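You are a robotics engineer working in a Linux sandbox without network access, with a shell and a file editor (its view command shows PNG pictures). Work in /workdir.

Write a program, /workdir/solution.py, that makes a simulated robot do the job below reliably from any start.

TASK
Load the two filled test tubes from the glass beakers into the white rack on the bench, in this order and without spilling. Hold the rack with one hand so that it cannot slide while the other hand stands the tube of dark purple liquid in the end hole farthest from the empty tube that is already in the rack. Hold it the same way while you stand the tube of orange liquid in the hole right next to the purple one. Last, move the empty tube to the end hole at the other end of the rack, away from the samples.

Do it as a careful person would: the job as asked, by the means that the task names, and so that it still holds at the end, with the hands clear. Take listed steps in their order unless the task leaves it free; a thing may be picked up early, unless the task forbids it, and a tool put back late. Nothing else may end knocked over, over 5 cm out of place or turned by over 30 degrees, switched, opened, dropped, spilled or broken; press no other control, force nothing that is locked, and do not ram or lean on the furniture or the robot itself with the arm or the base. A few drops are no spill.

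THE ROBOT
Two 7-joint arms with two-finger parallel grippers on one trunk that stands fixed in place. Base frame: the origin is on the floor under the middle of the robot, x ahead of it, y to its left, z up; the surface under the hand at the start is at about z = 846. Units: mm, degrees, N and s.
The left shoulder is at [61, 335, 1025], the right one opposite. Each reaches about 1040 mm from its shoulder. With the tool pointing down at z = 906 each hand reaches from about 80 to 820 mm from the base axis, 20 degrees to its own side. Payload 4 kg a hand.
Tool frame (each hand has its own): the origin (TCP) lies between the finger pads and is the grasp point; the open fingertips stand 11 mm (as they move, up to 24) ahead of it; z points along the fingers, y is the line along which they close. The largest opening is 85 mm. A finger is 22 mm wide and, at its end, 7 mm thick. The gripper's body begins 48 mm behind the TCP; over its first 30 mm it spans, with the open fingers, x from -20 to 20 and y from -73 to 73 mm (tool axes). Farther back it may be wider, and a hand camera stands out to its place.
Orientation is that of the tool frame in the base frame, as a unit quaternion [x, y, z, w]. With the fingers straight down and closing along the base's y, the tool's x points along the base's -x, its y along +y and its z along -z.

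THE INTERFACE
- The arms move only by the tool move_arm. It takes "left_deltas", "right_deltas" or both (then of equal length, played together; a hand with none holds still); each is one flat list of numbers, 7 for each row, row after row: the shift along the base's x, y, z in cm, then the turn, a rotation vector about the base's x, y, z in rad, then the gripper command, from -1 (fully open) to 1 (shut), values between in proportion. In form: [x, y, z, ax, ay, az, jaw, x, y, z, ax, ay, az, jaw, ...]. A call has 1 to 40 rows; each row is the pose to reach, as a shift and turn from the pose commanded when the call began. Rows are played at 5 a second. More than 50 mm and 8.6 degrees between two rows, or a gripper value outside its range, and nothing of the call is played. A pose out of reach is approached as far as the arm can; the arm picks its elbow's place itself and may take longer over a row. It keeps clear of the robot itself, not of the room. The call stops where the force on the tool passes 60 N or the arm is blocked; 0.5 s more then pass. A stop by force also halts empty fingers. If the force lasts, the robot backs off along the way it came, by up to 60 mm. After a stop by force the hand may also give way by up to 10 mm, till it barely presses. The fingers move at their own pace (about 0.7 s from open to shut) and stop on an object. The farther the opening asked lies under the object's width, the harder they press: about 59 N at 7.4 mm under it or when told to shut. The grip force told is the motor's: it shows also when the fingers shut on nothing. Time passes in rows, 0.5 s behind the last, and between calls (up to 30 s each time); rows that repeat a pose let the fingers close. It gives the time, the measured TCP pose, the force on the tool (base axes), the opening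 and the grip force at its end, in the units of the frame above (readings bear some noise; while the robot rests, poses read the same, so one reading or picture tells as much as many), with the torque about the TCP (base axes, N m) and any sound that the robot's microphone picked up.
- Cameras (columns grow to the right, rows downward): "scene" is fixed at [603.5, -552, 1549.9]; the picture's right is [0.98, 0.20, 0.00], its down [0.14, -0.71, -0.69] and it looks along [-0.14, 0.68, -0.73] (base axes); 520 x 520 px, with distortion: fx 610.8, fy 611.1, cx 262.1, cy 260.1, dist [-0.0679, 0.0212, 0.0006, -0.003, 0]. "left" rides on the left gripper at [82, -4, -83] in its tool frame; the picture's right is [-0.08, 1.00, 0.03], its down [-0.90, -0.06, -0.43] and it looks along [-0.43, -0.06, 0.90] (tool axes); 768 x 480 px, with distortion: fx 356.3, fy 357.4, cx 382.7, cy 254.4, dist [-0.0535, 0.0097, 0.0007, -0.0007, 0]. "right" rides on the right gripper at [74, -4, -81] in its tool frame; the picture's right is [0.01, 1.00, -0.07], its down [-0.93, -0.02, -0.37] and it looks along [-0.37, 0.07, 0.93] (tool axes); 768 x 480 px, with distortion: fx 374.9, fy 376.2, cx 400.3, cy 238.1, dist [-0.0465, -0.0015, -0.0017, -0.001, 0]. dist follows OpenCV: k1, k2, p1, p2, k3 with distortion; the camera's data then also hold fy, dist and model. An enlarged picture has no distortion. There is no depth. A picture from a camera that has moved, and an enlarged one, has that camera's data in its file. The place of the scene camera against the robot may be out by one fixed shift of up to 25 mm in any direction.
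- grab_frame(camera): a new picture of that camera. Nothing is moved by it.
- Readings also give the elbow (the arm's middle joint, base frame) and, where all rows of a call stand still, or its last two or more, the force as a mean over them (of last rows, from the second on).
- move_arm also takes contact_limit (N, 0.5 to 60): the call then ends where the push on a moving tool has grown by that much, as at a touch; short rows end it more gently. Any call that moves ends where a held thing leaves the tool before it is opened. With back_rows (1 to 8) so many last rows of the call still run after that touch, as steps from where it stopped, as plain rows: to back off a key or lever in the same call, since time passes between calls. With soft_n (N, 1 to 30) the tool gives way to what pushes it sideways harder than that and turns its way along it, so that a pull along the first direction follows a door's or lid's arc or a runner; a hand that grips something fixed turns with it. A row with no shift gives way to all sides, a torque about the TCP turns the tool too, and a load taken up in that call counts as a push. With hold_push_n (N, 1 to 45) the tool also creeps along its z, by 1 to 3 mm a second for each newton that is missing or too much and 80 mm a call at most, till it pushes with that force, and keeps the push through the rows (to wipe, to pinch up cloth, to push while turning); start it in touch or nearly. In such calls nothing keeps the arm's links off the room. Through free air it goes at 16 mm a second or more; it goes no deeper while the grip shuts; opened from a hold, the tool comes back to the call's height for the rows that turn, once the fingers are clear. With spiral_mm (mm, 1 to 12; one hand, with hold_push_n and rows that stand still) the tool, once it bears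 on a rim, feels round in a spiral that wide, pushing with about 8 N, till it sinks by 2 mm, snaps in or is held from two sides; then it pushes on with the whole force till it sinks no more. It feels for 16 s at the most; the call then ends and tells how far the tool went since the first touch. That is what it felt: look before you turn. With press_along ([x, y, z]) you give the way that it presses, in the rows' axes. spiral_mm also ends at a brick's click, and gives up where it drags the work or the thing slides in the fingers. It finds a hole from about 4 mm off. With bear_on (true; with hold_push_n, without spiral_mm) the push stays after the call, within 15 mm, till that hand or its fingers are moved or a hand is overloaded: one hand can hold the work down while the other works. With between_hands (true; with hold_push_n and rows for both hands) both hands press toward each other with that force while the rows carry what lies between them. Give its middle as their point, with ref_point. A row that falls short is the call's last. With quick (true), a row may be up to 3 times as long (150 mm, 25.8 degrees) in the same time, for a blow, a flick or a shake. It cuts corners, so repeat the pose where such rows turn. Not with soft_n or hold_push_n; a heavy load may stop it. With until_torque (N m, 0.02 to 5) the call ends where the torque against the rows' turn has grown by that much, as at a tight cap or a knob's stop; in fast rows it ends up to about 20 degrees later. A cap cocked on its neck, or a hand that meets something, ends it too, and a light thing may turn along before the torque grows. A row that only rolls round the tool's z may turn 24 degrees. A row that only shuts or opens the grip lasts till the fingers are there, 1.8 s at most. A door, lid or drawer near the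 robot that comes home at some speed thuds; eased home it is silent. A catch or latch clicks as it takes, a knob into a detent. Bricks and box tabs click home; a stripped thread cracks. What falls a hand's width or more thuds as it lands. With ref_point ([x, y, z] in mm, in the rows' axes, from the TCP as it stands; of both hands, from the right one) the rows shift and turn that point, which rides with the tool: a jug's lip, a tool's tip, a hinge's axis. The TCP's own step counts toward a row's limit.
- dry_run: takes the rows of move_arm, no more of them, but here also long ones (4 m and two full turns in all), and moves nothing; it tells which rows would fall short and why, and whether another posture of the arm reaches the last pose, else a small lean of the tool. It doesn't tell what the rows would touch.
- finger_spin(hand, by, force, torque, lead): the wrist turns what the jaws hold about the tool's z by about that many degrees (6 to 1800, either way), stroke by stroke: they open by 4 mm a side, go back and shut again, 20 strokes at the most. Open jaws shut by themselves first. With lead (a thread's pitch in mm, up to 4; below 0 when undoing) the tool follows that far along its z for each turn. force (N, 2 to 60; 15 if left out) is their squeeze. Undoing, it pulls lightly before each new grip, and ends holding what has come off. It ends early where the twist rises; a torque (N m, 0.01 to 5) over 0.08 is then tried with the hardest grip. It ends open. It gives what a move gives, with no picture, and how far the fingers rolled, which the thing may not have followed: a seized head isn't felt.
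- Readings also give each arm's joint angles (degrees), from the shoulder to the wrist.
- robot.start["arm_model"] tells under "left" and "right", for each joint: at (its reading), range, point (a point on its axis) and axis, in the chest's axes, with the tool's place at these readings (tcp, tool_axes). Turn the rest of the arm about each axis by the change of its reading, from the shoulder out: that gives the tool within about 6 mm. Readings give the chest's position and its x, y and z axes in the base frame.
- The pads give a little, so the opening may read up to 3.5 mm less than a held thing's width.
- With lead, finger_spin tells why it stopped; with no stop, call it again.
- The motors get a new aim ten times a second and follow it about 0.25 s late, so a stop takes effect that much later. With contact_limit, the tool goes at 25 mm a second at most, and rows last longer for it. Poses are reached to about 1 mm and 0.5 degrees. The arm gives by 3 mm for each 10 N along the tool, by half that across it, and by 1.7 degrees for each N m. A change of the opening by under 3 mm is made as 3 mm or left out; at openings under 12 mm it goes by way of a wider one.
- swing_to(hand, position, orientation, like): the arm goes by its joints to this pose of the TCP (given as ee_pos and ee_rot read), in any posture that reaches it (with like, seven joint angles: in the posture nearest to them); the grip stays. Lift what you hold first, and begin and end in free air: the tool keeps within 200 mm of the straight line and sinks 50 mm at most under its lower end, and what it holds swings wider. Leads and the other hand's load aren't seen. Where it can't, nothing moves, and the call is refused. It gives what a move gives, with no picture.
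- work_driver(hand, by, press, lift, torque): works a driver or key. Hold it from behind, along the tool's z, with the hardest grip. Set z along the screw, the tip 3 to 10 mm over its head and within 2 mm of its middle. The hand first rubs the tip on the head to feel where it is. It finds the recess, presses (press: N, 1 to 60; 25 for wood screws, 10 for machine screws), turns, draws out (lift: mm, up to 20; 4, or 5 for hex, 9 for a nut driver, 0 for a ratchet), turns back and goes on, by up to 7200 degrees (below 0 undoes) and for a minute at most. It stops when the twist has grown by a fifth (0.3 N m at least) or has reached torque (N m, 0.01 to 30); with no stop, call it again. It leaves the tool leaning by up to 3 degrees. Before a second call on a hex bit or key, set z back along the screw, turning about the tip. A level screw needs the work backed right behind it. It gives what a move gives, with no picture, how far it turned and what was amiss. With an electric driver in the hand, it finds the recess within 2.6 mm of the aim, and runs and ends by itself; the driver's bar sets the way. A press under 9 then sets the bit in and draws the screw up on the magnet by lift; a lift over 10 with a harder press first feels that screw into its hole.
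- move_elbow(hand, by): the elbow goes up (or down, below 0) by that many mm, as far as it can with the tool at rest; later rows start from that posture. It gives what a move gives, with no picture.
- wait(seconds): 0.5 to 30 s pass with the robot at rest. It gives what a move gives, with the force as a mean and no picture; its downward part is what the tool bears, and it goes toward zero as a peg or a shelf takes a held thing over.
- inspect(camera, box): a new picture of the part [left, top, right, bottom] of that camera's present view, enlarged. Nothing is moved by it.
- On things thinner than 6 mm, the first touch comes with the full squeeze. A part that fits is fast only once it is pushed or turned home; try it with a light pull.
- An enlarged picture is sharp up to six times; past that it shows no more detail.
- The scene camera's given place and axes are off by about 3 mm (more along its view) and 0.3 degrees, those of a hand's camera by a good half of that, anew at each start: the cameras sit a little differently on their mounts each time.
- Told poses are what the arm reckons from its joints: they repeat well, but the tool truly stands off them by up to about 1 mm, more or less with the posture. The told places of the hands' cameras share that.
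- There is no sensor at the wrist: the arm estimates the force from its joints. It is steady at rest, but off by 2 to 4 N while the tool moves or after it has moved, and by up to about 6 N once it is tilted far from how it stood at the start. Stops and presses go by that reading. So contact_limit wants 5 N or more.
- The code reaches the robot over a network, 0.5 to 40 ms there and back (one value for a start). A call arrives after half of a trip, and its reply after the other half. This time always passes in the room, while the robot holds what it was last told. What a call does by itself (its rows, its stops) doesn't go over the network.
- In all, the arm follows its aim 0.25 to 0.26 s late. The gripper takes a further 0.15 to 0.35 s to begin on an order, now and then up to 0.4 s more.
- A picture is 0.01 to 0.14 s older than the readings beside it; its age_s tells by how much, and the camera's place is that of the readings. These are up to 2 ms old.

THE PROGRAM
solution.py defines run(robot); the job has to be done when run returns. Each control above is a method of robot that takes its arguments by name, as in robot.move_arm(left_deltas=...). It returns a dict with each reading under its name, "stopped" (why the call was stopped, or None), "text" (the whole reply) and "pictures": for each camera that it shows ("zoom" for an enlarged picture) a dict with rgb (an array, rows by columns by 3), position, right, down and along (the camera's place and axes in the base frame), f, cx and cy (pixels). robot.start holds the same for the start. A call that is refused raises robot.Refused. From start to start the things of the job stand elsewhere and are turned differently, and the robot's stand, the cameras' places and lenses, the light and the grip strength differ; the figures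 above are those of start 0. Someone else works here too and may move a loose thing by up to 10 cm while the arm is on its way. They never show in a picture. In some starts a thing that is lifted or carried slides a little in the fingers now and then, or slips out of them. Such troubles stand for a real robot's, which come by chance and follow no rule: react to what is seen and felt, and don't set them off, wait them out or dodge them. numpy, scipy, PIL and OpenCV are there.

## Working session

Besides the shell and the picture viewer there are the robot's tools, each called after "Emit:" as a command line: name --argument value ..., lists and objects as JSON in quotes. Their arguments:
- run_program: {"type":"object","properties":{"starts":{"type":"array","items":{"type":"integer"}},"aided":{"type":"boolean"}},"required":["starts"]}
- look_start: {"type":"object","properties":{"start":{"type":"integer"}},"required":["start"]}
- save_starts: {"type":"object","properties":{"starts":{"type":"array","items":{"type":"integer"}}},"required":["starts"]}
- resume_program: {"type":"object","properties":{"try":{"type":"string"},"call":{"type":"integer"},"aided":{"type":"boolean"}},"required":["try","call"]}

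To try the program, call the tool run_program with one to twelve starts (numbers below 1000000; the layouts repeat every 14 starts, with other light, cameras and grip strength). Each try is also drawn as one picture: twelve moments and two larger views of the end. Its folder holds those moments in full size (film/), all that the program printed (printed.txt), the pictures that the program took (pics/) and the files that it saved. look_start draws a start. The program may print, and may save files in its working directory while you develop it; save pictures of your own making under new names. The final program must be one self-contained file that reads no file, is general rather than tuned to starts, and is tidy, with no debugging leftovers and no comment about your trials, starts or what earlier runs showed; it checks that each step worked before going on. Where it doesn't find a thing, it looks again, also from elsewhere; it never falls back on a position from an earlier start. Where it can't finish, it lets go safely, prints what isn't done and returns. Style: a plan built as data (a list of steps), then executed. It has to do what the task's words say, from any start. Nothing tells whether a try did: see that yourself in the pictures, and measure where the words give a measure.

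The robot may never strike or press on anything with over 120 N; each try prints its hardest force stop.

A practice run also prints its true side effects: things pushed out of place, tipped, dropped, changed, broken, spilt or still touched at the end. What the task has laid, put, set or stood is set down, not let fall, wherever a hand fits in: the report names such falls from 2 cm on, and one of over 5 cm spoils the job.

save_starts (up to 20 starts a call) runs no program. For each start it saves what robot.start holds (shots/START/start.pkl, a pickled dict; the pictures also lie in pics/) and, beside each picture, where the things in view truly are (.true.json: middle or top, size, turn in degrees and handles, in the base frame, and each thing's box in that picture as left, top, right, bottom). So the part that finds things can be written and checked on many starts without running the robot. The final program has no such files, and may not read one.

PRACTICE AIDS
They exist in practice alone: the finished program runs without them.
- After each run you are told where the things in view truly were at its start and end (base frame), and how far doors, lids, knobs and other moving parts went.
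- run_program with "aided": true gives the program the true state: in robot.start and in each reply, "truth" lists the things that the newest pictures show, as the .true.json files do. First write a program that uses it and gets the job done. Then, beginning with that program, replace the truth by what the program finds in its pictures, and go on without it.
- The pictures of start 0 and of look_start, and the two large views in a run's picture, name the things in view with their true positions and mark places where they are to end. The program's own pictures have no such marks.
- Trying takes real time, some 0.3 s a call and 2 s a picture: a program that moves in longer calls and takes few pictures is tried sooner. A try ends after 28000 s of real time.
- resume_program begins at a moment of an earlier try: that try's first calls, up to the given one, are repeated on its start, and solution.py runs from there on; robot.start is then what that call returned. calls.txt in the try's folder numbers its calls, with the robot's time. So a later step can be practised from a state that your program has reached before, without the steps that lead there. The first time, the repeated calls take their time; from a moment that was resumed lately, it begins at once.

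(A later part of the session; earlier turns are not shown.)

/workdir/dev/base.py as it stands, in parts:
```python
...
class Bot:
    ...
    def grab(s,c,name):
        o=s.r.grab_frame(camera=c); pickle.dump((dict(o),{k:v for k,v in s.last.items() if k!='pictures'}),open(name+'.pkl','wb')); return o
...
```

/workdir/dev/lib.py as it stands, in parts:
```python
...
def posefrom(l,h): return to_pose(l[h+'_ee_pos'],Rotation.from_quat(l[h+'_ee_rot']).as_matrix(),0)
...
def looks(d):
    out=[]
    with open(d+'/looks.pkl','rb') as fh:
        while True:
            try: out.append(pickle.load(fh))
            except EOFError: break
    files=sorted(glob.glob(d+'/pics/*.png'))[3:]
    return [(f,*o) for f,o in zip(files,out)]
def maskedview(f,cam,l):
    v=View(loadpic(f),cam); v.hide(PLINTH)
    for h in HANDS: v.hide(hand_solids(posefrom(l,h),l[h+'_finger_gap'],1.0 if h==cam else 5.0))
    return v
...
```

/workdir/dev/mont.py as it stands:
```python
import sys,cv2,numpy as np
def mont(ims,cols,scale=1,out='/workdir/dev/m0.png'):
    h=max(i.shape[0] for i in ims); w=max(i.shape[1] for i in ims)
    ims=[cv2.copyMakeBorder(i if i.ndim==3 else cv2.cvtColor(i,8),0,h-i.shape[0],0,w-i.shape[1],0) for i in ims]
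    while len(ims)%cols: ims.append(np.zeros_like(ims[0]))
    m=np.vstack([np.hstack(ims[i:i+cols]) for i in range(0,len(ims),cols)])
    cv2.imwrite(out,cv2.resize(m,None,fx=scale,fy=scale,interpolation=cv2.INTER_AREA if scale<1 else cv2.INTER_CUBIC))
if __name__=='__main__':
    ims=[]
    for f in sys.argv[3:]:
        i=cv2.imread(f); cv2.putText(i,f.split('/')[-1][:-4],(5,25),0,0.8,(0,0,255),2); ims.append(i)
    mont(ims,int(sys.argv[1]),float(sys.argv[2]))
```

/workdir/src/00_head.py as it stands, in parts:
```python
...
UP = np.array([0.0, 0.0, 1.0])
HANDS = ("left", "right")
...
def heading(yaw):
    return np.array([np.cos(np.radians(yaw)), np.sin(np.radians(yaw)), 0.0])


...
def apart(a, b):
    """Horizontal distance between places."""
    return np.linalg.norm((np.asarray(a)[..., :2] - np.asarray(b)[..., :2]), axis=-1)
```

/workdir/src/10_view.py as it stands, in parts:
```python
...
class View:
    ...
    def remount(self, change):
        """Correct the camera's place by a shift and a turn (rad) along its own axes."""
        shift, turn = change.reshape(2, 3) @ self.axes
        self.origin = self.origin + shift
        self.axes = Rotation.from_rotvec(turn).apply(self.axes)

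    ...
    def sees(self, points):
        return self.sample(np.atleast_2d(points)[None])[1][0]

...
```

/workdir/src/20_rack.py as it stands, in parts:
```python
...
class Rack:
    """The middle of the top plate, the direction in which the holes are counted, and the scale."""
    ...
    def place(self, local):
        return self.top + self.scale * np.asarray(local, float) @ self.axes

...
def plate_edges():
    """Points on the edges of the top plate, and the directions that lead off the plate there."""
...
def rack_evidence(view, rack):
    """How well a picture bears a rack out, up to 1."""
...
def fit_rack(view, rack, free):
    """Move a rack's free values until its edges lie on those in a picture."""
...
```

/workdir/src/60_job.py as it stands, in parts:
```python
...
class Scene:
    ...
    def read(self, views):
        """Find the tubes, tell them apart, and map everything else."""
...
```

Emit:
run_program --starts '[8,14,15,19,6,7,10,12,13]' --aided true

```text
start 8: the program ran to its end; ended at 209 s after 127 calls; force stops 0; side effects: none; picture: runs/009_start8/film.png
truly, at the start (base frame, mm): test tube rack middle [536.0, 177.0, 797.0], turned -18.0 degrees; test tube middle [649.0, -115.0, 837.0], turned -91.0 degrees; first rack hole top [477.0, 197.0, 766.0], turned -18.0 degrees; test tube middle [619.0, -237.0, 837.0], turned -91.0 degrees; second rack hole top [501.0, 189.0, 766.0], turned -18.0 degrees; test tube middle [547.0, 173.0, 837.0], turned -18.0 degrees; sixth rack hole top [594.0, 158.0, 766.0], turned -18.0 degrees; measuring cylinder middle [613.0, 272.0, 880.0], turned -57.0 degrees; bottle cap middle [699.0, 401.0, 914.0], turned -85.0 degrees; lab beaker middle [619.0, -235.0, 810.0],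 turned -91.0 degrees; lab beaker middle [649.0, -113.0, 810.0], turned -91.0 degrees; bottle cap middle [666.0, 488.0, 914.0], turned -141.0 degrees; conical flask middle [598.0, 57.0, 834.0], turned -56.0 degrees; sample bottle middle [699.0, 401.0, 840.0], turned -85.0 degrees; stirring rod middle [381.0, 475.0, 765.0], turned -90.0 degrees; sample bottle middle [666.0, 488.0, 840.0], turned -141.0 degrees
truly, at the end (base frame, mm): test tube rack middle [534.0, 178.0, 797.0], turned -18.0 degrees; test tube middle [477.0, 197.0, 837.0], turned -112.0 degrees; first rack hole top [476.0, 197.0, 766.0], turned -18.0 degrees; test tube middle [500.0, 188.0, 837.0], turned -89.0 degrees; second rack hole top [499.0, 190.0, 766.0], turned -18.0 degrees; test tube middle [590.0, 158.0, 837.0], turned 9.0 degrees; sixth rack hole top [593.0, 159.0, 766.0], turned -18.0 degrees; measuring cylinder middle [613.0, 272.0, 880.0], turned -57.0 degrees; lab beaker middle [619.0, -235.0, 810.0], turned -91.0 degrees; stirring rod middle [381.0, 475.0, 765.0], turned -90.0 degrees; sample bottle middle [699.0, 401.0, 840.0], turned -85.0 degrees; sample bottle middle [666.0, 488.0, 840.0], turned -141.0 degrees; dial middle [730.0, -338.0, 810.0], turned to 0.0 degrees (shut 0.0, open 355.0); lab beaker middle [649.0, -113.0, 810.0], turned -91.0 degrees; conical flask middle [598.0, 57.0, 834.0], turned -56.0 degrees; first heat key middle [675.0, -576.0, 840.0], slid to -0.0 (shut 0.0, open 1.0)
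truly, parts that move: distiller power switch turns from 0 (shut) to 50 (open) degrees: -0 at the start, -0 to -0 on the way, -0 at the end; dial turns from 0 (shut) to 355 (open) degrees: 0 at the start, 0 to 0 on the way, 0 at the end; first heat key slides from 0 (shut) to 1 (open) mm: -0 at the start, -0 to -0 on the way, -0 at the end; burette stopcock turns from 0 (shut) to 90 (open) degrees: 0 at the start, 0 to 0 on the way, 0 at the end

start 14: the program ran to its end; ended at 188 s after 112 calls; force stops 0; side effects: none; picture: runs/009_start14/film.png
truly, at the start (base frame, mm): test tube rack middle [479.0, -27.0, 886.0], turned 176.0 degrees; test tube middle [691.0, -35.0, 929.0], turned -90.0 degrees; first rack hole top [548.0, -32.0, 850.0], turned 176.0 degrees; test tube middle [658.0, -172.0, 929.0], turned -90.0 degrees; second rack hole top [520.0, -30.0, 850.0], turned 176.0 degrees; test tube middle [465.0, -26.0, 929.0], turned 176.0 degrees; sixth rack hole top [411.0, -22.0, 850.0], turned 176.0 degrees; cap middle [566.0, -355.0, 982.0], turned -26.0 degrees; conical flask middle [641.0, 180.0, 918.0], turned -36.0 degrees; lab bottle middle [566.0, -355.0, 918.0], turned -26.0 degrees; lab beaker middle [691.0, -33.0, 893.0], turned -90.0 degrees; lab beaker middle [658.0, -170.0, 893.0], turned -90.0 degrees
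truly, at the end (base frame, mm): test tube rack middle [479.0, -27.0, 886.0], turned 176.0 degrees; test tube middle [548.0, -32.0, 929.0], turned -94.0 degrees; first rack hole top [548.0, -32.0, 850.0], turned 176.0 degrees; test tube middle [521.0, -31.0, 929.0], turned -95.0 degrees; second rack hole top [520.0, -30.0, 850.0], turned 176.0 degrees; test tube middle [411.0, -23.0, 929.0], turned 172.0 degrees; sixth rack hole top [411.0, -22.0, 850.0], turned 176.0 degrees; cap middle [566.0, -355.0, 982.0], turned -26.0 degrees; lab bottle middle [566.0, -355.0, 918.0], turned -26.0 degrees; conical flask middle [641.0, 180.0, 918.0], turned -36.0 degrees; bottle cap middle [728.0, 548.0, 1002.0], turned -108.0 degrees; lab beaker middle [658.0, -170.0, 893.0], turned -90.0 degrees; stirring rod middle [455.0, 562.0, 850.0], turned -124.0 degrees; dial middle [730.0, -359.0, 898.0], turned to 0.0 degrees (shut 0.0, open 355.0); bottle cap middle [686.0, 639.0, 1002.0], turned -53.0 degrees
truly, parts that move: distiller power switch turns from 0 (shut) to 50 (open) degrees: -0 at the start, -0 to -0 on the way, -0 at the end; dial turns from 0 (shut) to 355 (open) degrees: 0 at the start, 0 to 0 on the way, 0 at the end; first heat key slides from 0 (shut) to 2 (open) mm: -0 at the start, -0 to -0 on the way, -0 at the end

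start 15: the program ran to its end; ended at 207 s after 121 calls; force stops 0; side effects: none; picture: runs/009_start15/film.png
truly, at the start (base frame, mm): test tube rack middle [443.0, 152.0, 776.0], turned 32.0 degrees; test tube middle [695.0, -15.0, 814.0], turned -89.0 degrees; first rack hole top [392.0, 120.0, 745.0], turned 32.0 degrees; test tube middle [671.0, -136.0, 814.0], turned -89.0 degrees; second rack hole top [412.0, 133.0, 745.0], turned 32.0 degrees; test tube middle [453.0, 159.0, 814.0], turned 32.0 degrees; sixth rack hole top [494.0, 185.0, 745.0], turned 32.0 degrees; bottle cap middle [706.0, 476.0, 881.0], turned -101.0 degrees; wash bottle middle [710.0, 243.0, 832.0], turned -118.0 degrees; sample bottle middle [706.0, 476.0, 813.0], turned -101.0 degrees; bottle cap middle [676.0, 577.0, 881.0], turned -90.0 degrees; stirring rod middle [407.0, 490.0, 744.0], turned -98.0 degrees; conical flask middle [663.0, 94.0, 806.0], turned -98.0 degrees; sample bottle middle [676.0, 577.0, 813.0], turned -90.0 degrees; lab beaker middle [670.0, -135.0, 785.0], turned -89.0 degrees; funnel middle [855.0, 336.0, 782.0], turned -131.0 degrees
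truly, at the end (base frame, mm): test tube rack middle [443.0, 153.0, 776.0], turned 33.0 degrees; test tube middle [392.0, 122.0, 814.0], turned -87.0 degrees; first rack hole top [392.0, 120.0, 745.0], turned 33.0 degrees; test tube middle [411.0, 133.0, 814.0], turned -85.0 degrees; second rack hole top [412.0, 133.0, 745.0], turned 33.0 degrees; test tube middle [492.0, 185.0, 814.0], turned 36.0 degrees; sixth rack hole top [493.0, 185.0, 745.0], turned 33.0 degrees; bottle cap middle [706.0, 476.0, 881.0], turned -101.0 degrees; stirring rod middle [407.0, 490.0, 744.0], turned -98.0 degrees; bottle cap middle [676.0, 577.0, 881.0], turned -90.0 degrees; wash bottle middle [710.0, 243.0, 832.0], turned -118.0 degrees; sample bottle middle [706.0, 476.0, 813.0], turned -101.0 degrees; lab beaker middle [670.0, -135.0, 785.0], turned -89.0 degrees
truly, parts that move: distiller power switch turns from 0 (shut) to 50 (open) degrees: -0 at the start, -0 to -0 on the way, -0 at the end; first heat key slides from 0 (shut) to 1 (open) mm: -0 at the start, -0 to -0 on the way, -0 at the end; stop volume dial turns from 0 (shut) to 120 (open) degrees: 0 at the start, 0 to 0 on the way, 0 at the end; dial turns from 0 (shut) to 355 (open) degrees: 0 at the start, 0 to 0 on the way, 0 at the end; burette stopcock turns from 0 (shut) to 90 (open) degrees: 0 at the start, 0 to 0 on the way, 0 at the end

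start 19: the program ran to its end; ended at 199 s after 115 calls; force stops 0; side effects: none; picture: runs/009_start19/film.png
truly, at the start (base frame, mm): test tube rack middle [437.0, 81.0, 812.0], turned 117.0 degrees; test tube middle [633.0, -154.0, 852.0], turned -96.0 degrees; first rack hole top [465.0, 24.0, 779.0], turned 117.0 degrees; test tube middle [591.0, -277.0, 852.0], turned -96.0 degrees; second rack hole top [453.0, 47.0, 779.0], turned 117.0 degrees; test tube middle [431.0, 92.0, 852.0], turned 117.0 degrees; sixth rack hole top [408.0, 137.0, 779.0], turned 117.0 degrees; lab beaker middle [592.0, -275.0, 819.0], turned -96.0 degrees; lab beaker middle [633.0, -153.0, 819.0], turned -96.0 degrees; cap middle [754.0, -242.0, 900.0], turned 126.0 degrees; dial middle [663.0, -382.0, 823.0], turned to 0.0 degrees (shut 0.0, open 355.0); lab bottle middle [754.0, -242.0, 841.0], turned 126.0 degrees; kitchen timer middle [663.0, -382.0, 792.0], turned -103.0 degrees; conical flask middle [696.0, -40.0, 846.0], turned -124.0 degrees; measuring flask middle [612.0, 203.0, 878.0], turned 168.0 degrees; cap middle [811.0, -98.0, 900.0], turned -33.0 degrees
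truly, at the end (base frame, mm): test tube rack middle [437.0, 81.0, 812.0], turned 116.0 degrees; test tube middle [466.0, 25.0, 852.0], turned -99.0 degrees; first rack hole top [465.0, 25.0, 779.0], turned 116.0 degrees; test tube middle [454.0, 47.0, 852.0], turned -70.0 degrees; second rack hole top [454.0, 47.0, 779.0], turned 116.0 degrees; test tube middle [409.0, 138.0, 852.0], turned 113.0 degrees; sixth rack hole top [409.0, 138.0, 779.0], turned 116.0 degrees; stirring rod middle [456.0, 358.0, 779.0], turned -89.0 degrees; lab beaker middle [592.0, -275.0, 819.0], turned -96.0 degrees; measuring flask middle [612.0, 203.0, 878.0], turned 168.0 degrees; dial middle [663.0, -382.0, 823.0], turned to 0.0 degrees (shut 0.0, open 355.0); distiller power switch middle [633.0, -548.0, 866.0], turned to -0.0 degrees (shut 0.0, open 50.0); cap middle [754.0, -242.0, 900.0], turned 126.0 degrees; kitchen timer middle [663.0, -382.0, 792.0], turned -103.0 degrees; lab beaker middle [633.0, -153.0, 819.0], turned -96.0 degrees; first heat key middle [621.0, -629.0, 855.0], slid to -0.0 (shut 0.0, open 1.0)
truly, parts that move: dial turns from 0 (shut) to 355 (open) degrees: 0 at the start, 0 to 0 on the way, 0 at the end; distiller power switch turns from 0 (shut) to 50 (open) degrees: -0 at the start, -0 to -0 on the way, -0 at the end; first heat key slides from 0 (shut) to 1 (open) mm: -0 at the start, -0 to -0 on the way, -0 at the end; burette stopcock turns from 0 (shut) to 90 (open) degrees: 0 at the start, 0 to 0 on the way, 0 at the end

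start 6: the program ran to its end; ended at 194 s after 122 calls; force stops 0; side effects: none; picture: runs/009_start6/film.png
truly, at the start (base frame, mm): test tube rack middle [421.0, 38.0, 871.0], turned 129.0 degrees; test tube middle [623.0, -49.0, 914.0], turned -92.0 degrees; first rack hole top [463.0, -15.0, 836.0], turned 129.0 degrees; test tube middle [586.0, -183.0, 914.0], turned -92.0 degrees; second rack hole top [446.0, 6.0, 836.0], turned 129.0 degrees; test tube middle [413.0, 49.0, 914.0], turned 129.0 degrees; sixth rack hole top [379.0, 91.0, 836.0], turned 129.0 degrees; lab beaker middle [587.0, -182.0, 881.0], turned -92.0 degrees; conical flask middle [656.0, 90.0, 905.0], turned -48.0 degrees; lab beaker middle [623.0, -47.0, 881.0], turned -92.0 degrees; cap middle [767.0, 36.0, 966.0], turned 164.0 degrees; dial middle [692.0, -351.0, 880.0], turned to 0.0 degrees (shut 0.0, open 355.0); marker middle [714.0, -179.0, 839.0], turned 28.0 degrees; distiller power switch middle [648.0, -472.0, 929.0], turned to -0.0 degrees (shut 0.0, open 50.0); kitchen timer middle [692.0, -351.0, 849.0], turned -126.0 degrees; lab bottle middle [767.0, 36.0, 902.0], turned 164.0 degrees
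truly, at the end (base frame, mm): test tube rack middle [421.0, 39.0, 871.0], turned 129.0 degrees; test tube middle [463.0, -14.0, 914.0], turned -113.0 degrees; first rack hole top [463.0, -14.0, 836.0], turned 129.0 degrees; test tube middle [447.0, 6.0, 914.0], turned -79.0 degrees; second rack hole top [446.0, 7.0, 836.0], turned 129.0 degrees; test tube middle [378.0, 91.0, 914.0], turned 117.0 degrees; sixth rack hole top [378.0, 92.0, 836.0], turned 129.0 degrees; distiller power switch middle [648.0, -472.0, 929.0], turned to -0.0 degrees (shut 0.0, open 50.0); lab beaker middle [587.0, -182.0, 881.0], turned -92.0 degrees; dial middle [692.0, -351.0, 880.0], turned to 0.0 degrees (shut 0.0, open 355.0); first heat key middle [640.0, -559.0, 918.0], slid to -0.0 (shut 0.0, open 2.0); kitchen timer middle [692.0, -351.0, 849.0], turned -126.0 degrees; conical flask middle [656.0, 90.0, 905.0], turned -48.0 degrees
truly, parts that move: dial turns from 0 (shut) to 355 (open) degrees: 0 at the start, 0 to 0 on the way, 0 at the end; distiller power switch turns from 0 (shut) to 50 (open) degrees: -0 at the start, -0 to -0 on the way, -0 at the end; first heat key slides from 0 (shut) to 2 (open) mm: -0 at the start, -0 to -0 on the way, -0 at the end; burette stopcock turns from 0 (shut) to 90 (open) degrees: 0 at the start, 0 to 0 on the way, 0 at the end

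start 7: the program ran to its end; ended at 196 s after 120 calls; force stops 0; side effects: none; picture: runs/009_start7/film.png
truly, at the start (base frame, mm): test tube rack middle [463.0, -96.0, 892.0], turned -155.0 degrees; test tube middle [638.0, -151.0, 936.0], turned -97.0 degrees; first rack hole top [526.0, -66.0, 856.0], turned -155.0 degrees; test tube middle [590.0, -285.0, 936.0], turned -97.0 degrees; second rack hole top [501.0, -78.0, 856.0], turned -155.0 degrees; test tube middle [450.0, -102.0, 937.0], turned -155.0 degrees; sixth rack hole top [400.0, -125.0, 856.0], turned -155.0 degrees; lab beaker middle [590.0, -283.0, 900.0], turned -97.0 degrees; jar lid middle [707.0, -370.0, 947.0], turned -134.0 degrees; conical flask middle [644.0, -17.0, 934.0], turned -137.0 degrees; lab beaker middle [638.0, -149.0, 900.0], turned -97.0 degrees; bead jar middle [707.0, -370.0, 902.0], turned -134.0 degrees; dial middle [646.0, -511.0, 906.0], turned to 0.0 degrees (shut 0.0, open 355.0); distiller power switch middle [629.0, -585.0, 952.0], turned to -0.0 degrees (shut 0.0, open 50.0); kitchen timer middle [646.0, -511.0, 871.0], turned -140.0 degrees; marker middle [771.0, -313.0, 860.0], turned 29.0 degrees
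truly, at the end (base frame, mm): test tube rack middle [463.0, -95.0, 892.0], turned -155.0 degrees; test tube middle [524.0, -68.0, 937.0], turned -87.0 degrees; first rack hole top [526.0, -66.0, 856.0], turned -155.0 degrees; test tube middle [500.0, -80.0, 937.0], turned -101.0 degrees; second rack hole top [501.0, -78.0, 856.0], turned -155.0 degrees; test tube middle [400.0, -126.0, 937.0], turned -160.0 degrees; sixth rack hole top [400.0, -125.0, 856.0], turned -155.0 degrees; lab beaker middle [590.0, -283.0, 900.0], turned -97.0 degrees; jar lid middle [707.0, -370.0, 947.0], turned -134.0 degrees; stirring rod middle [388.0, 527.0, 856.0], turned -93.0 degrees; distiller power switch middle [629.0, -585.0, 952.0], turned to -0.0 degrees (shut 0.0, open 50.0); dial middle [646.0, -511.0, 906.0], turned to 0.0 degrees (shut 0.0, open 355.0); lab beaker middle [638.0, -149.0, 900.0], turned -97.0 degrees; bead jar middle [707.0, -370.0, 902.0], turned -134.0 degrees; kitchen timer middle [646.0, -511.0, 871.0], turned -140.0 degrees
truly, parts that move: dial turns from 0 (shut) to 355 (open) degrees: 0 at the start, 0 to 0 on the way, 0 at the end; distiller power switch turns from 0 (shut) to 50 (open) degrees: -0 at the start, -0 to -0 on the way, -0 at the end; burette stopcock turns from 0 (shut) to 90 (open) degrees: 0 at the start, 0 to 0 on the way, 0 at the end

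start 10: the program ran to its end; ended at 207 s after 125 calls; force stops 0; side effects: none; picture: runs/009_start10/film.png
truly, at the start (base frame, mm): test tube rack middle [393.0, 20.0, 811.0], turned -179.0 degrees; test tube middle [631.0, -58.0, 851.0], turned -89.0 degrees; first rack hole top [456.0, 21.0, 779.0], turned -179.0 degrees; test tube middle [604.0, -184.0, 851.0], turned -89.0 degrees; second rack hole top [431.0, 21.0, 779.0], turned -179.0 degrees; test tube middle [381.0, 20.0, 851.0], turned -179.0 degrees; sixth rack hole top [331.0, 19.0, 779.0], turned -179.0 degrees; lab beaker middle [604.0, -182.0, 818.0], turned -89.0 degrees; conical flask middle [676.0, 121.0, 844.0], turned -69.0 degrees; bottle cap middle [639.0, 454.0, 912.0], turned -31.0 degrees; stirring rod middle [390.0, 445.0, 778.0], turned -62.0 degrees; dial middle [662.0, -349.0, 823.0], turned to 0.0 degrees (shut 0.0, open 355.0); lab beaker middle [631.0, -56.0, 818.0], turned -89.0 degrees; sample bottle middle [639.0, 454.0, 846.0], turned -31.0 degrees; kitchen timer middle [662.0, -349.0, 792.0], turned -116.0 degrees
truly, at the end (base frame, mm): test tube rack middle [393.0, 20.0, 811.0], turned -179.0 degrees; test tube middle [455.0, 23.0, 851.0], turned -71.0 degrees; first rack hole top [456.0, 21.0, 779.0], turned -179.0 degrees; test tube middle [430.0, 22.0, 851.0], turned 3.0 degrees; second rack hole top [431.0, 20.0, 779.0], turned -179.0 degrees; test tube middle [332.0, 18.0, 851.0], turned -178.0 degrees; sixth rack hole top [330.0, 19.0, 779.0], turned -179.0 degrees; stirring rod middle [390.0, 445.0, 778.0], turned -62.0 degrees; sample bottle middle [639.0, 454.0, 846.0], turned -31.0 degrees; dial middle [662.0, -349.0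, 823.0], turned to 0.0 degrees (shut 0.0, open 355.0); lab beaker middle [604.0, -182.0, 818.0], turned -89.0 degrees; kitchen timer middle [662.0, -349.0, 792.0], turned -116.0 degrees; sample bottle middle [623.0, 550.0, 846.0], turned -83.0 degrees; conical flask middle [676.0, 121.0, 844.0], turned -69.0 degrees
truly, parts that move: dial turns from 0 (shut) to 355 (open) degrees: 0 at the start, 0 to 0 on the way, 0 at the end; distiller power switch turns from 0 (shut) to 50 (open) degrees: -0 at the start, -0 to -0 on the way, -0 at the end; first heat key slides from 0 (shut) to 1 (open) mm: -0 at the start, -0 to -0 on the way, -0 at the end; stop volume dial turns from 0 (shut) to 120 (open) degrees: 0 at the start, 0 to 0 on the way, 0 at the end; burette stopcock turns from 0 (shut) to 90 (open) degrees: 0 at the start, 0 to 0 on the way, 0 at the end; stirrer plate stir dial turns from 0 (shut) to 180 (open) degrees: 0 at the start, 0 to 0 on the way, 0 at the end; right glassware cupboard door turns from 0 (shut) to 108 (open) degrees: 0 at the start, 0 to 0 on the way, 0 at the end; left glassware cupboard door turns from 0 (shut) to 108 (open) degrees: 0 at the start, 0 to 0 on the way, 0 at the end

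start 12: the program ran to its end; ended at 204 s after 126 calls; force stops 0; side effects: none; picture: runs/009_start12/film.png
truly, at the start (base frame, mm): test tube rack middle [537.0, 177.0, 791.0], turned -62.0 degrees; test tube middle [690.0, -81.0, 831.0], turned -90.0 degrees; first rack hole top [508.0, 231.0, 759.0], turned -62.0 degrees; test tube middle [662.0, -205.0, 831.0], turned -90.0 degrees; second rack hole top [519.0, 209.0, 759.0], turned -62.0 degrees; test tube middle [543.0, 166.0, 831.0], turned -62.0 degrees; sixth rack hole top [566.0, 122.0, 759.0], turned -62.0 degrees; bottle cap middle [710.0, 425.0, 902.0], turned -77.0 degrees; bottle cap middle [677.0, 527.0, 902.0], turned -86.0 degrees; sample bottle middle [710.0, 425.0, 831.0], turned -77.0 degrees; stirring rod middle [438.0, 489.0, 759.0], turned -80.0 degrees; sample bottle middle [677.0, 527.0, 831.0], turned -86.0 degrees; bottle cap middle [718.0, 623.0, 902.0], turned -80.0 degrees; lab beaker middle [662.0, -203.0, 802.0], turned -90.0 degrees; lab beaker middle [690.0, -80.0, 802.0], turned -90.0 degrees; sample bottle middle [718.0, 623.0, 831.0], turned -80.0 degrees
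truly, at the end (base frame, mm): test tube rack middle [537.0, 177.0, 791.0], turned -62.0 degrees; test tube middle [509.0, 230.0, 831.0], turned -42.0 degrees; first rack hole top [508.0, 231.0, 759.0], turned -62.0 degrees; test tube middle [520.0, 210.0, 831.0], turned -40.0 degrees; second rack hole top [520.0, 209.0, 759.0], turned -62.0 degrees; test tube middle [567.0, 123.0, 831.0], turned -74.0 degrees; sixth rack hole top [567.0, 122.0, 759.0], turned -62.0 degrees; bottle cap middle [710.0, 425.0, 902.0], turned -77.0 degrees; bottle cap middle [677.0, 527.0, 902.0], turned -86.0 degrees; stirring rod middle [438.0, 489.0, 759.0], turned -80.0 degrees; lab beaker middle [662.0, -203.0, 802.0], turned -90.0 degrees; sample bottle middle [710.0, 425.0, 831.0], turned -77.0 degrees; sample bottle middle [677.0, 527.0, 831.0], turned -86.0 degrees
truly, parts that move: distiller power switch turns from 0 (shut) to 50 (open) degrees: -0 at the start, -0 to -0 on the way, -0 at the end; dial turns from 0 (shut) to 355 (open) degrees: 0 at the start, 0 to 0 on the way, 0 at the end; first heat key slides from 0 (shut) to 1 (open) mm: -0 at the start, -0 to -0 on the way, -0 at the end; stop volume dial turns from 0 (shut) to 120 (open) degrees: 0 at the start, 0 to 0 on the way, 0 at the end; burette stopcock turns from 0 (shut) to 90 (open) degrees: 0 at the start, 0 to 0 on the way, 0 at the end

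start 13: the program ran to its end; ended at 200 s after 121 calls; force stops 0; side effects: none; picture: runs/009_start13/film.png
truly, at the start (base frame, mm): test tube rack middle [369.0, 148.0, 884.0], turned 19.0 degrees; test tube middle [611.0, -122.0, 928.0], turned -92.0 degrees; first rack hole top [304.0, 126.0, 848.0], turned 19.0 degrees; test tube middle [574.0, -258.0, 928.0], turned -92.0 degrees; second rack hole top [330.0, 135.0, 848.0], turned 19.0 degrees; test tube middle [382.0, 153.0, 928.0], turned 19.0 degrees; sixth rack hole top [435.0, 171.0, 848.0], turned 19.0 degrees; bottle cap middle [525.0, 363.0, 994.0], turned -122.0 degrees; spare bottle middle [525.0, 363.0, 921.0], turned -122.0 degrees; lab beaker middle [611.0, -120.0, 898.0], turned -92.0 degrees; bottle cap middle [649.0, 455.0, 994.0], turned -109.0 degrees; lab beaker middle [574.0, -256.0, 898.0], turned -92.0 degrees; cap middle [511.0, -405.0, 980.0], turned 49.0 degrees; conical flask middle [634.0, 115.0, 918.0], turned -114.0 degrees; sample bottle middle [649.0, 455.0, 921.0], turned -109.0 degrees; lab bottle middle [511.0, -405.0, 916.0], turned 49.0 degrees
truly, at the end (base frame, mm): test tube rack middle [370.0, 148.0, 884.0], turned 18.0 degrees; test tube middle [304.0, 125.0, 928.0], turned -78.0 degrees; first rack hole top [304.0, 126.0, 848.0], turned 18.0 degrees; test tube middle [331.0, 134.0, 928.0], turned -93.0 degrees; second rack hole top [330.0, 135.0, 848.0], turned 18.0 degrees; test tube middle [437.0, 169.0, 928.0], turned 24.0 degrees; sixth rack hole top [435.0, 170.0, 848.0], turned 18.0 degrees; bottle cap middle [525.0, 363.0, 994.0], turned -122.0 degrees; cap middle [511.0, -405.0, 980.0], turned 49.0 degrees; spare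 bottle middle [525.0, 363.0, 921.0], turned -122.0 degrees; lab bottle middle [511.0, -405.0, 916.0], turned 49.0 degrees; lab beaker middle [574.0, -256.0, 898.0], turned -92.0 degrees; distiller power switch middle [638.0, -551.0, 943.0], turned to -0.0 degrees (shut 0.0, open 50.0); dial middle [688.0, -370.0, 893.0], turned to 0.0 degrees (shut 0.0, open 355.0); lab beaker middle [611.0, -120.0, 898.0], turned -92.0 degrees; conical flask middle [634.0, 115.0, 918.0], turned -114.0 degrees
truly, parts that move: distiller power switch turns from 0 (shut) to 50 (open) degrees: -0 at the start, -0 to -0 on the way, -0 at the end; dial turns from 0 (shut) to 355 (open) degrees: 0 at the start, 0 to 0 on the way, 0 at the end; burette stopcock turns from 0 (shut) to 90 (open) degrees: 0 at the start, 0 to 0 on the way, 0 at the end; stirrer plate stir dial turns from 0 (shut) to 180 (open) degrees: 0 at the start, 0 to 0 on the way, 0 at the end
```

```bash
cd /workdir; cat > dev/sum.py <<'EOF'
import sys,re,glob,numpy as np
for d in sorted(sum((glob.glob('/workdir/runs/'+a+'*') for a in sys.argv[1:]),[])):
    L=open(d+'/log.txt').read().split('\n'); out=[]; gaps=None; odd=set()
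    for l in L:
        if l.startswith('held'): gaps=[]
        m=re.search(r"\('[lr]', \[.*?\], ([\d.]+),",l)
        if m and gaps is not None and m.group(1) not in gaps[-1:]: gaps.append(m.group(1))
        if l.startswith('short'): out.append('/'.join(gaps or [])+' s%.1f'%float(l.split()[1])); gaps=None
        if l.startswith(('FAIL','SETBACK','cpu','!')): out.append(l[:70])
        if l.startswith('seen None'): out.append('noseen')
        if l.startswith(' #'):
            t=re.sub(r"\[\(.*?\)\]|\('[lr]'.*?\)|^ # \d+ \w+ (left|right|scene)?|[\d.]+","",l).strip()
            if t and 'changed by as much as was asked' not in t: odd.add(t[:160])
    print(d.split('/')[-1],' | '.join(out),odd or '')
EOF
python3 dev/sum.py 009; grep -A14 '== hold the rack' runs/009_start8/log.txt | cut -c1-200 | tail -11;  grep -A25 '== hold the rack' runs/009_start8/log.txt | cut -c1-200 | tail -11 | head -4
```

```text
009_start10 17.7 s0.2 | noseen | 17.7 s0.4 | 16.7 s0.0 | cpu 28.079 {'right hand out of reach, approached as far as the arm can: row', 'left hand out of reach, approached as far as the arm can: row'}
009_start12 17.2/16.4/16.0 s-1.6 | noseen | 17.2/16.0 s-3.6 | 17.2/16.8 s-0.1 | cpu 26.657 {'left hand out of reach, approached as far as the arm can: row'}
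009_start13 18.8/18.0 s-0.2 | noseen | 18.3/18.0 s-0.9 | 18.3 s-0.1 | cpu 26.032 {'left hand out of reach, approached as far as the arm can: row'}
009_start14 noseen | 18.9 s-0.1 | noseen | 19.2 s0.3 | 18.9 s-0.3 | cpu 27.486 {'left hand out of reach, approached as far as the arm can: row'}
009_start15 16.4 s-0.0 | 16.0 s0.1 | 16.0 s-0.1 | cpu 27.340 {'left hand out of reach, approached as far as the arm can: row'}
009_start19 17.7 s0.4 | 17.7 s0.3 | 17.3 s-0.0 | cpu 26.497 {'left hand out of reach, approached as far as the arm can: row'}
009_start6 19.1/18.5/18.0 s-0.3 | noseen | 18.5/18.0 s-0.0 | 18.0 s-0.1 | cpu 26.808 {'left hand out of reach, approached as far as the arm can: row'}
009_start7 noseen | 18.0 s0.2 | noseen | 19.6/19.2 s0.1 | 19.6 s0.0 | cpu 25.753 {'right hand out of reach, approached as far as the arm can: row', 'left hand out of reach, approached as far as the arm can: row'}
009_start8 17.2/16.3 s-0.4 | 16.3 s-0.2 | 16.8 s0.1 | cpu 27.166 {'left hand out of reach, approached as far as the arm can: row'}
 # 35 move_arm 67.2 ('l', [469.4, 301.2, 1046.9], 22.1, [1.7, 2.7, -2.5], [-38, 36, -12, 91, -45, 94, 134]) 
 # 36 move_arm 69.5 ('l', [489.5, 286.9, 833.1], 22.1, [0.5, 2.1, -2.1], [-31, 70, -12, 75, -37, 93, 148]) 
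 # 37 move_elbow 70.6 ('l', [489.7, 287.1, 833.6], 22.1, [0.9, 1.7, -1.5], [-25, 69, -1, 75, -44, 98, 154]) left hand out of reach, approached as far as the arm can: row 1
 # 38 grab_frame left 
seen Rack(x=(536.177), y=(180.902), z=(833.829), yaw=(341.995), scale=(0.944))
 # 39 move_arm 71.5 ('l', [484.7, 275.9, 830.0], 22.1, [-0.1, 2.3, -2.2], [-24, 68, -1, 77, -44, 96, 154]) 
 # 40 move_arm 73.6 ('l', [474.5, 240.0, 820.1], 22.1, [1.2, 1.9, -1.2], [-22, 68, -3, 82, -46, 91, 156]) 
 # 41 move_arm 74.3 ('l', [474.3, 240.5, 819.0], 22.1, [1.5, 1.2, -1.6], [-22, 68, -3, 82, -46, 91, 156]) 
 # 42 move_arm 75.0 ('l', [473.8, 240.8, 819.2], 22.1, [2.6, 1.3, -1.1], [-22, 68, -3, 83, -46, 91, 156]) 
 # 43 move_arm 75.8 ('l', [473.8, 240.8, 819.3], 22.1, [2.6, 1.3, -1.2], [-22, 68, -3, 83, -46, 91, 156]) 
 # 44 move_arm 76.5 ('l', [473.8, 240.8, 819.3], 22.1, [2.7, 1.4, -1.2], [-22, 68, -3, 83, -46, 91, 156]) 
 # 45 move_arm 78.2 ('l', [474.0, 240.6, 819.3], 3.7, [1.9, 1.5, -1.0], [-23, 68, -3, 83, -46, 91, 156]) [('rack', 534, 178, 797, 0, -18.0), ('tube', 546, 174, 837, 0)]
 # 46 grab_frame left 
== stand the purple tube in the far end hole
way purple 0.004 Grip(tilt=20, lead=0) [ 648. -116.9 892.67 90. 20. 0. ] [477.69 197.98 892.67 87. 20. 0. ] right
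```

View /workdir/runs/009_start8/film.png

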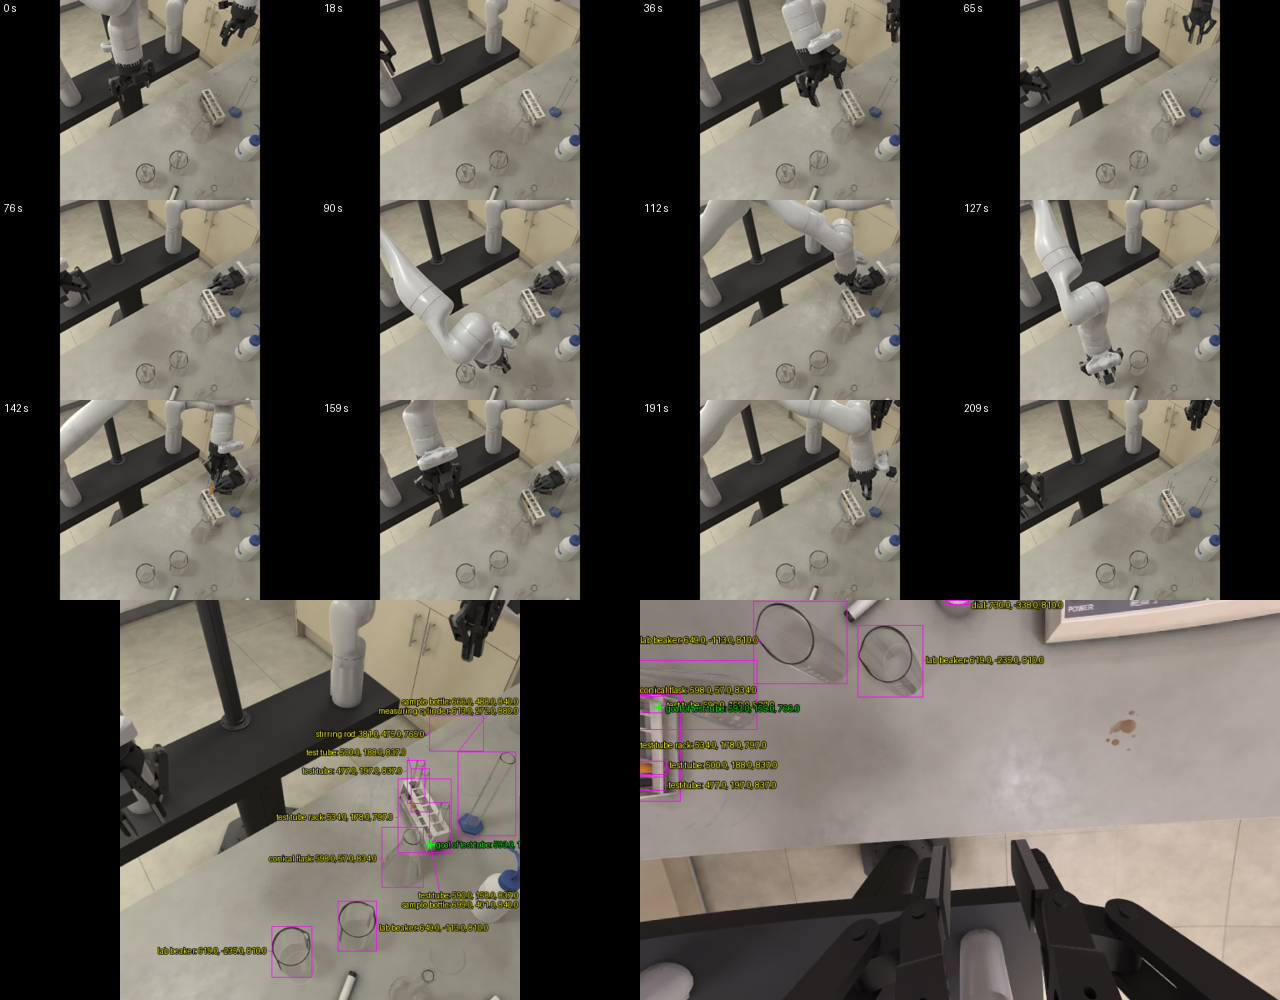

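```bash
cd /workdir/dev; cat > s7.py <<'EOF'
from lib import *
import re
for d in sorted(sum((glob.glob('/workdir/runs/'+a+'*') for a in sys.argv[1:]),[])):
    out=[]
    for f,n,c,l,T in looks(d):
        if c in HANDS and 12<l[c+'_finger_gap']<21:
            p=posefrom(l,c); ts=[t for t in T if t['name']=='test tube' and apart(t['centre'],p)<20 and p[2]-t['centre'][2]<90]
            if ts: e=np.array(ts[0]['centre'])-p[:3]; out.append('%d:(%.0f %.0f %.0f t%d)'%(n,e@heading(p[3]),e@heading(p[3]+90),e[2],ts[0]['tilt']))
    print(d[-7:],*out)
EOF
python3 s7.py 009_start12 009_start13 009_start6 009_start8
cat > s8.py <<'EOF'
from lib import *
import re
for d in sorted(sum((glob.glob('/workdir/runs/'+a+'*') for a in sys.argv[1:]),[])):
    D=pickle.load(open(sorted(glob.glob(d+'/scene*.pkl'))[0],'rb')); r=Rack(*D['rack']); ns=[int(x) for x in re.findall(r'# (\d+) grab.*\nseen',open(d+'/log.txt').read())]; out=[]
    for f,n,c,l,T in looks(d):
        if n in ns:
            v=maskedview(f,c,l); v.remount(D['m'][c]); t=[t for t in T if t['name']=='test tube rack'][0]; tp=np.array(t['centre'])+UP*t['size'][2]/2
            a=fit_rack(v,r,("x","y","yaw")); b=fit_rack(v,a,("x","y","yaw","z"))
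            out.append('| %.1f %.1f %.1f dz%.1f e%.2f n%d'%(apart(r.top,tp),apart(a.top,tp),apart(b.top,tp),b.z-tp[2],rack_evidence(v,b),v.sees(r.place(plate_edges()[0])).sum()))
    print(d[-7:],'dz %.1f'%(r.z-tp[2]),*out)
EOF
python3 s8.py 009
```

```text
start12 59:(4 1 -54 t0) 61:(4 -0 -54 t0) 65:(1 -0 -52 t1) 83:(7 0 -54 t0) 85:(7 0 -54 t0) 90:(6 -0 -51 t1) 112:(4 1 -54 t0) 114:(4 1 -55 t0) 116:(4 -0 -54 t1)
start13 54:(-0 0 -63 t0) 56:(-1 -0 -63 t0) 61:(-1 1 -64 t1) 78:(-4 -0 -63 t0) 80:(-5 -0 -63 t0) 85:(-5 -0 -63 t0) 110:(3 -0 -63 t0) 112:(3 0 -63 t0) 114:(3 0 -63 t0)
_start6 58:(2 -0 -63 t0) 60:(3 -0 -63 t0) 64:(3 0 -63 t1) 81:(1 0 -64 t0) 83:(2 -0 -64 t0) 87:(1 1 -63 t0) 110:(2 0 -62 t0) 112:(2 1 -63 t0) 114:(2 0 -63 t0)
_start8 56:(2 -1 -56 t0) 58:(2 -1 -56 t0) 63:(2 -0 -56 t1) 81:(-2 -0 -56 t0) 83:(-1 -0 -57 t1) 87:(-1 0 -56 t1) 113:(3 1 -56 t0) 115:(3 0 -57 t0) 117:(3 0 -57 t0)
start10 dz -2.5 | 0.2 2.0 1.8 dz-1.1 e0.88 n148 | 0.2 1.3 1.2 dz-0.2 e0.86 n117 | 0.2 1.5 0.9 dz0.3 e0.62 n86 | 0.2 1.1 1.2 dz-0.9 e0.82 n145
start12 dz -0.8 | 1.4 5.5 3.1 dz0.1 e0.90 n148 | 0.6 2.6 2.3 dz4.2 e0.65 n57 | 0.6 2.0 1.9 dz2.4 e0.62 n105 | 1.4 1.5 1.5 dz-1.4 e0.82 n133
start13 dz -0.7 | 1.9 0.9 0.9 dz-1.2 e0.79 n123 | 1.9 1.8 1.7 dz0.7 e0.91 n121 | 1.9 2.2 2.3 dz0.2 e0.56 n99 | 1.7 0.6 0.6 dz-0.8 e0.90 n128
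start14 dz -1.2 | 0.7 1.6 1.6 dz-0.8 e0.78 n148 | 0.7 1.5 1.0 dz1.5 e0.44 n45 | 0.7 1.4 1.1 dz1.2 e0.51 n125 | 0.7 0.8 0.9 dz-0.7 e0.85 n144
start15 dz -0.6 | 1.4 1.1 1.1 dz-0.6 e0.87 n148 | 0.4 0.4 0.4 dz-0.2 e0.84 n115 | 0.4 0.6 0.5 dz-1.3 e0.82 n112 | 0.4 0.4 0.6 dz0.7 e0.64 n78
start19 dz -0.9 | 0.5 1.6 1.6 dz-0.8 e0.78 n148 | 0.5 0.6 0.7 dz-0.3 e0.76 n118 | 0.5 0.4 0.5 dz-0.4 e0.78 n111 | 0.5 0.8 0.8 dz-0.5 e0.82 n144
_start6 dz 0.1 | 0.8 0.2 0.3 dz0.5 e0.79 n148 | 0.8 0.8 2.3 dz17.0 e0.71 n57 | 0.8 1.0 1.0 dz-0.0 e0.38 n125 | 1.4 1.3 1.3 dz0.3 e0.80 n145
_start7 dz 1.4 | 1.3 1.7 1.4 dz1.2 e0.76 n148 | 1.7 0.3 0.3 dz2.8 e0.43 n32 | 1.7 1.1 0.6 dz0.1 e0.40 n126 | 1.7 1.7 1.7 dz1.7 e0.86 n146
_start8 dz 1.3 | 1.7 3.9 2.0 dz0.1 e1.00 n148 | 0.9 0.8 0.9 dz1.2 e0.78 n113 | 0.9 0.8 0.8 dz1.9 e0.83 n137 | 0.9 0.8 0.8 dz1.3 e0.89 n98
```

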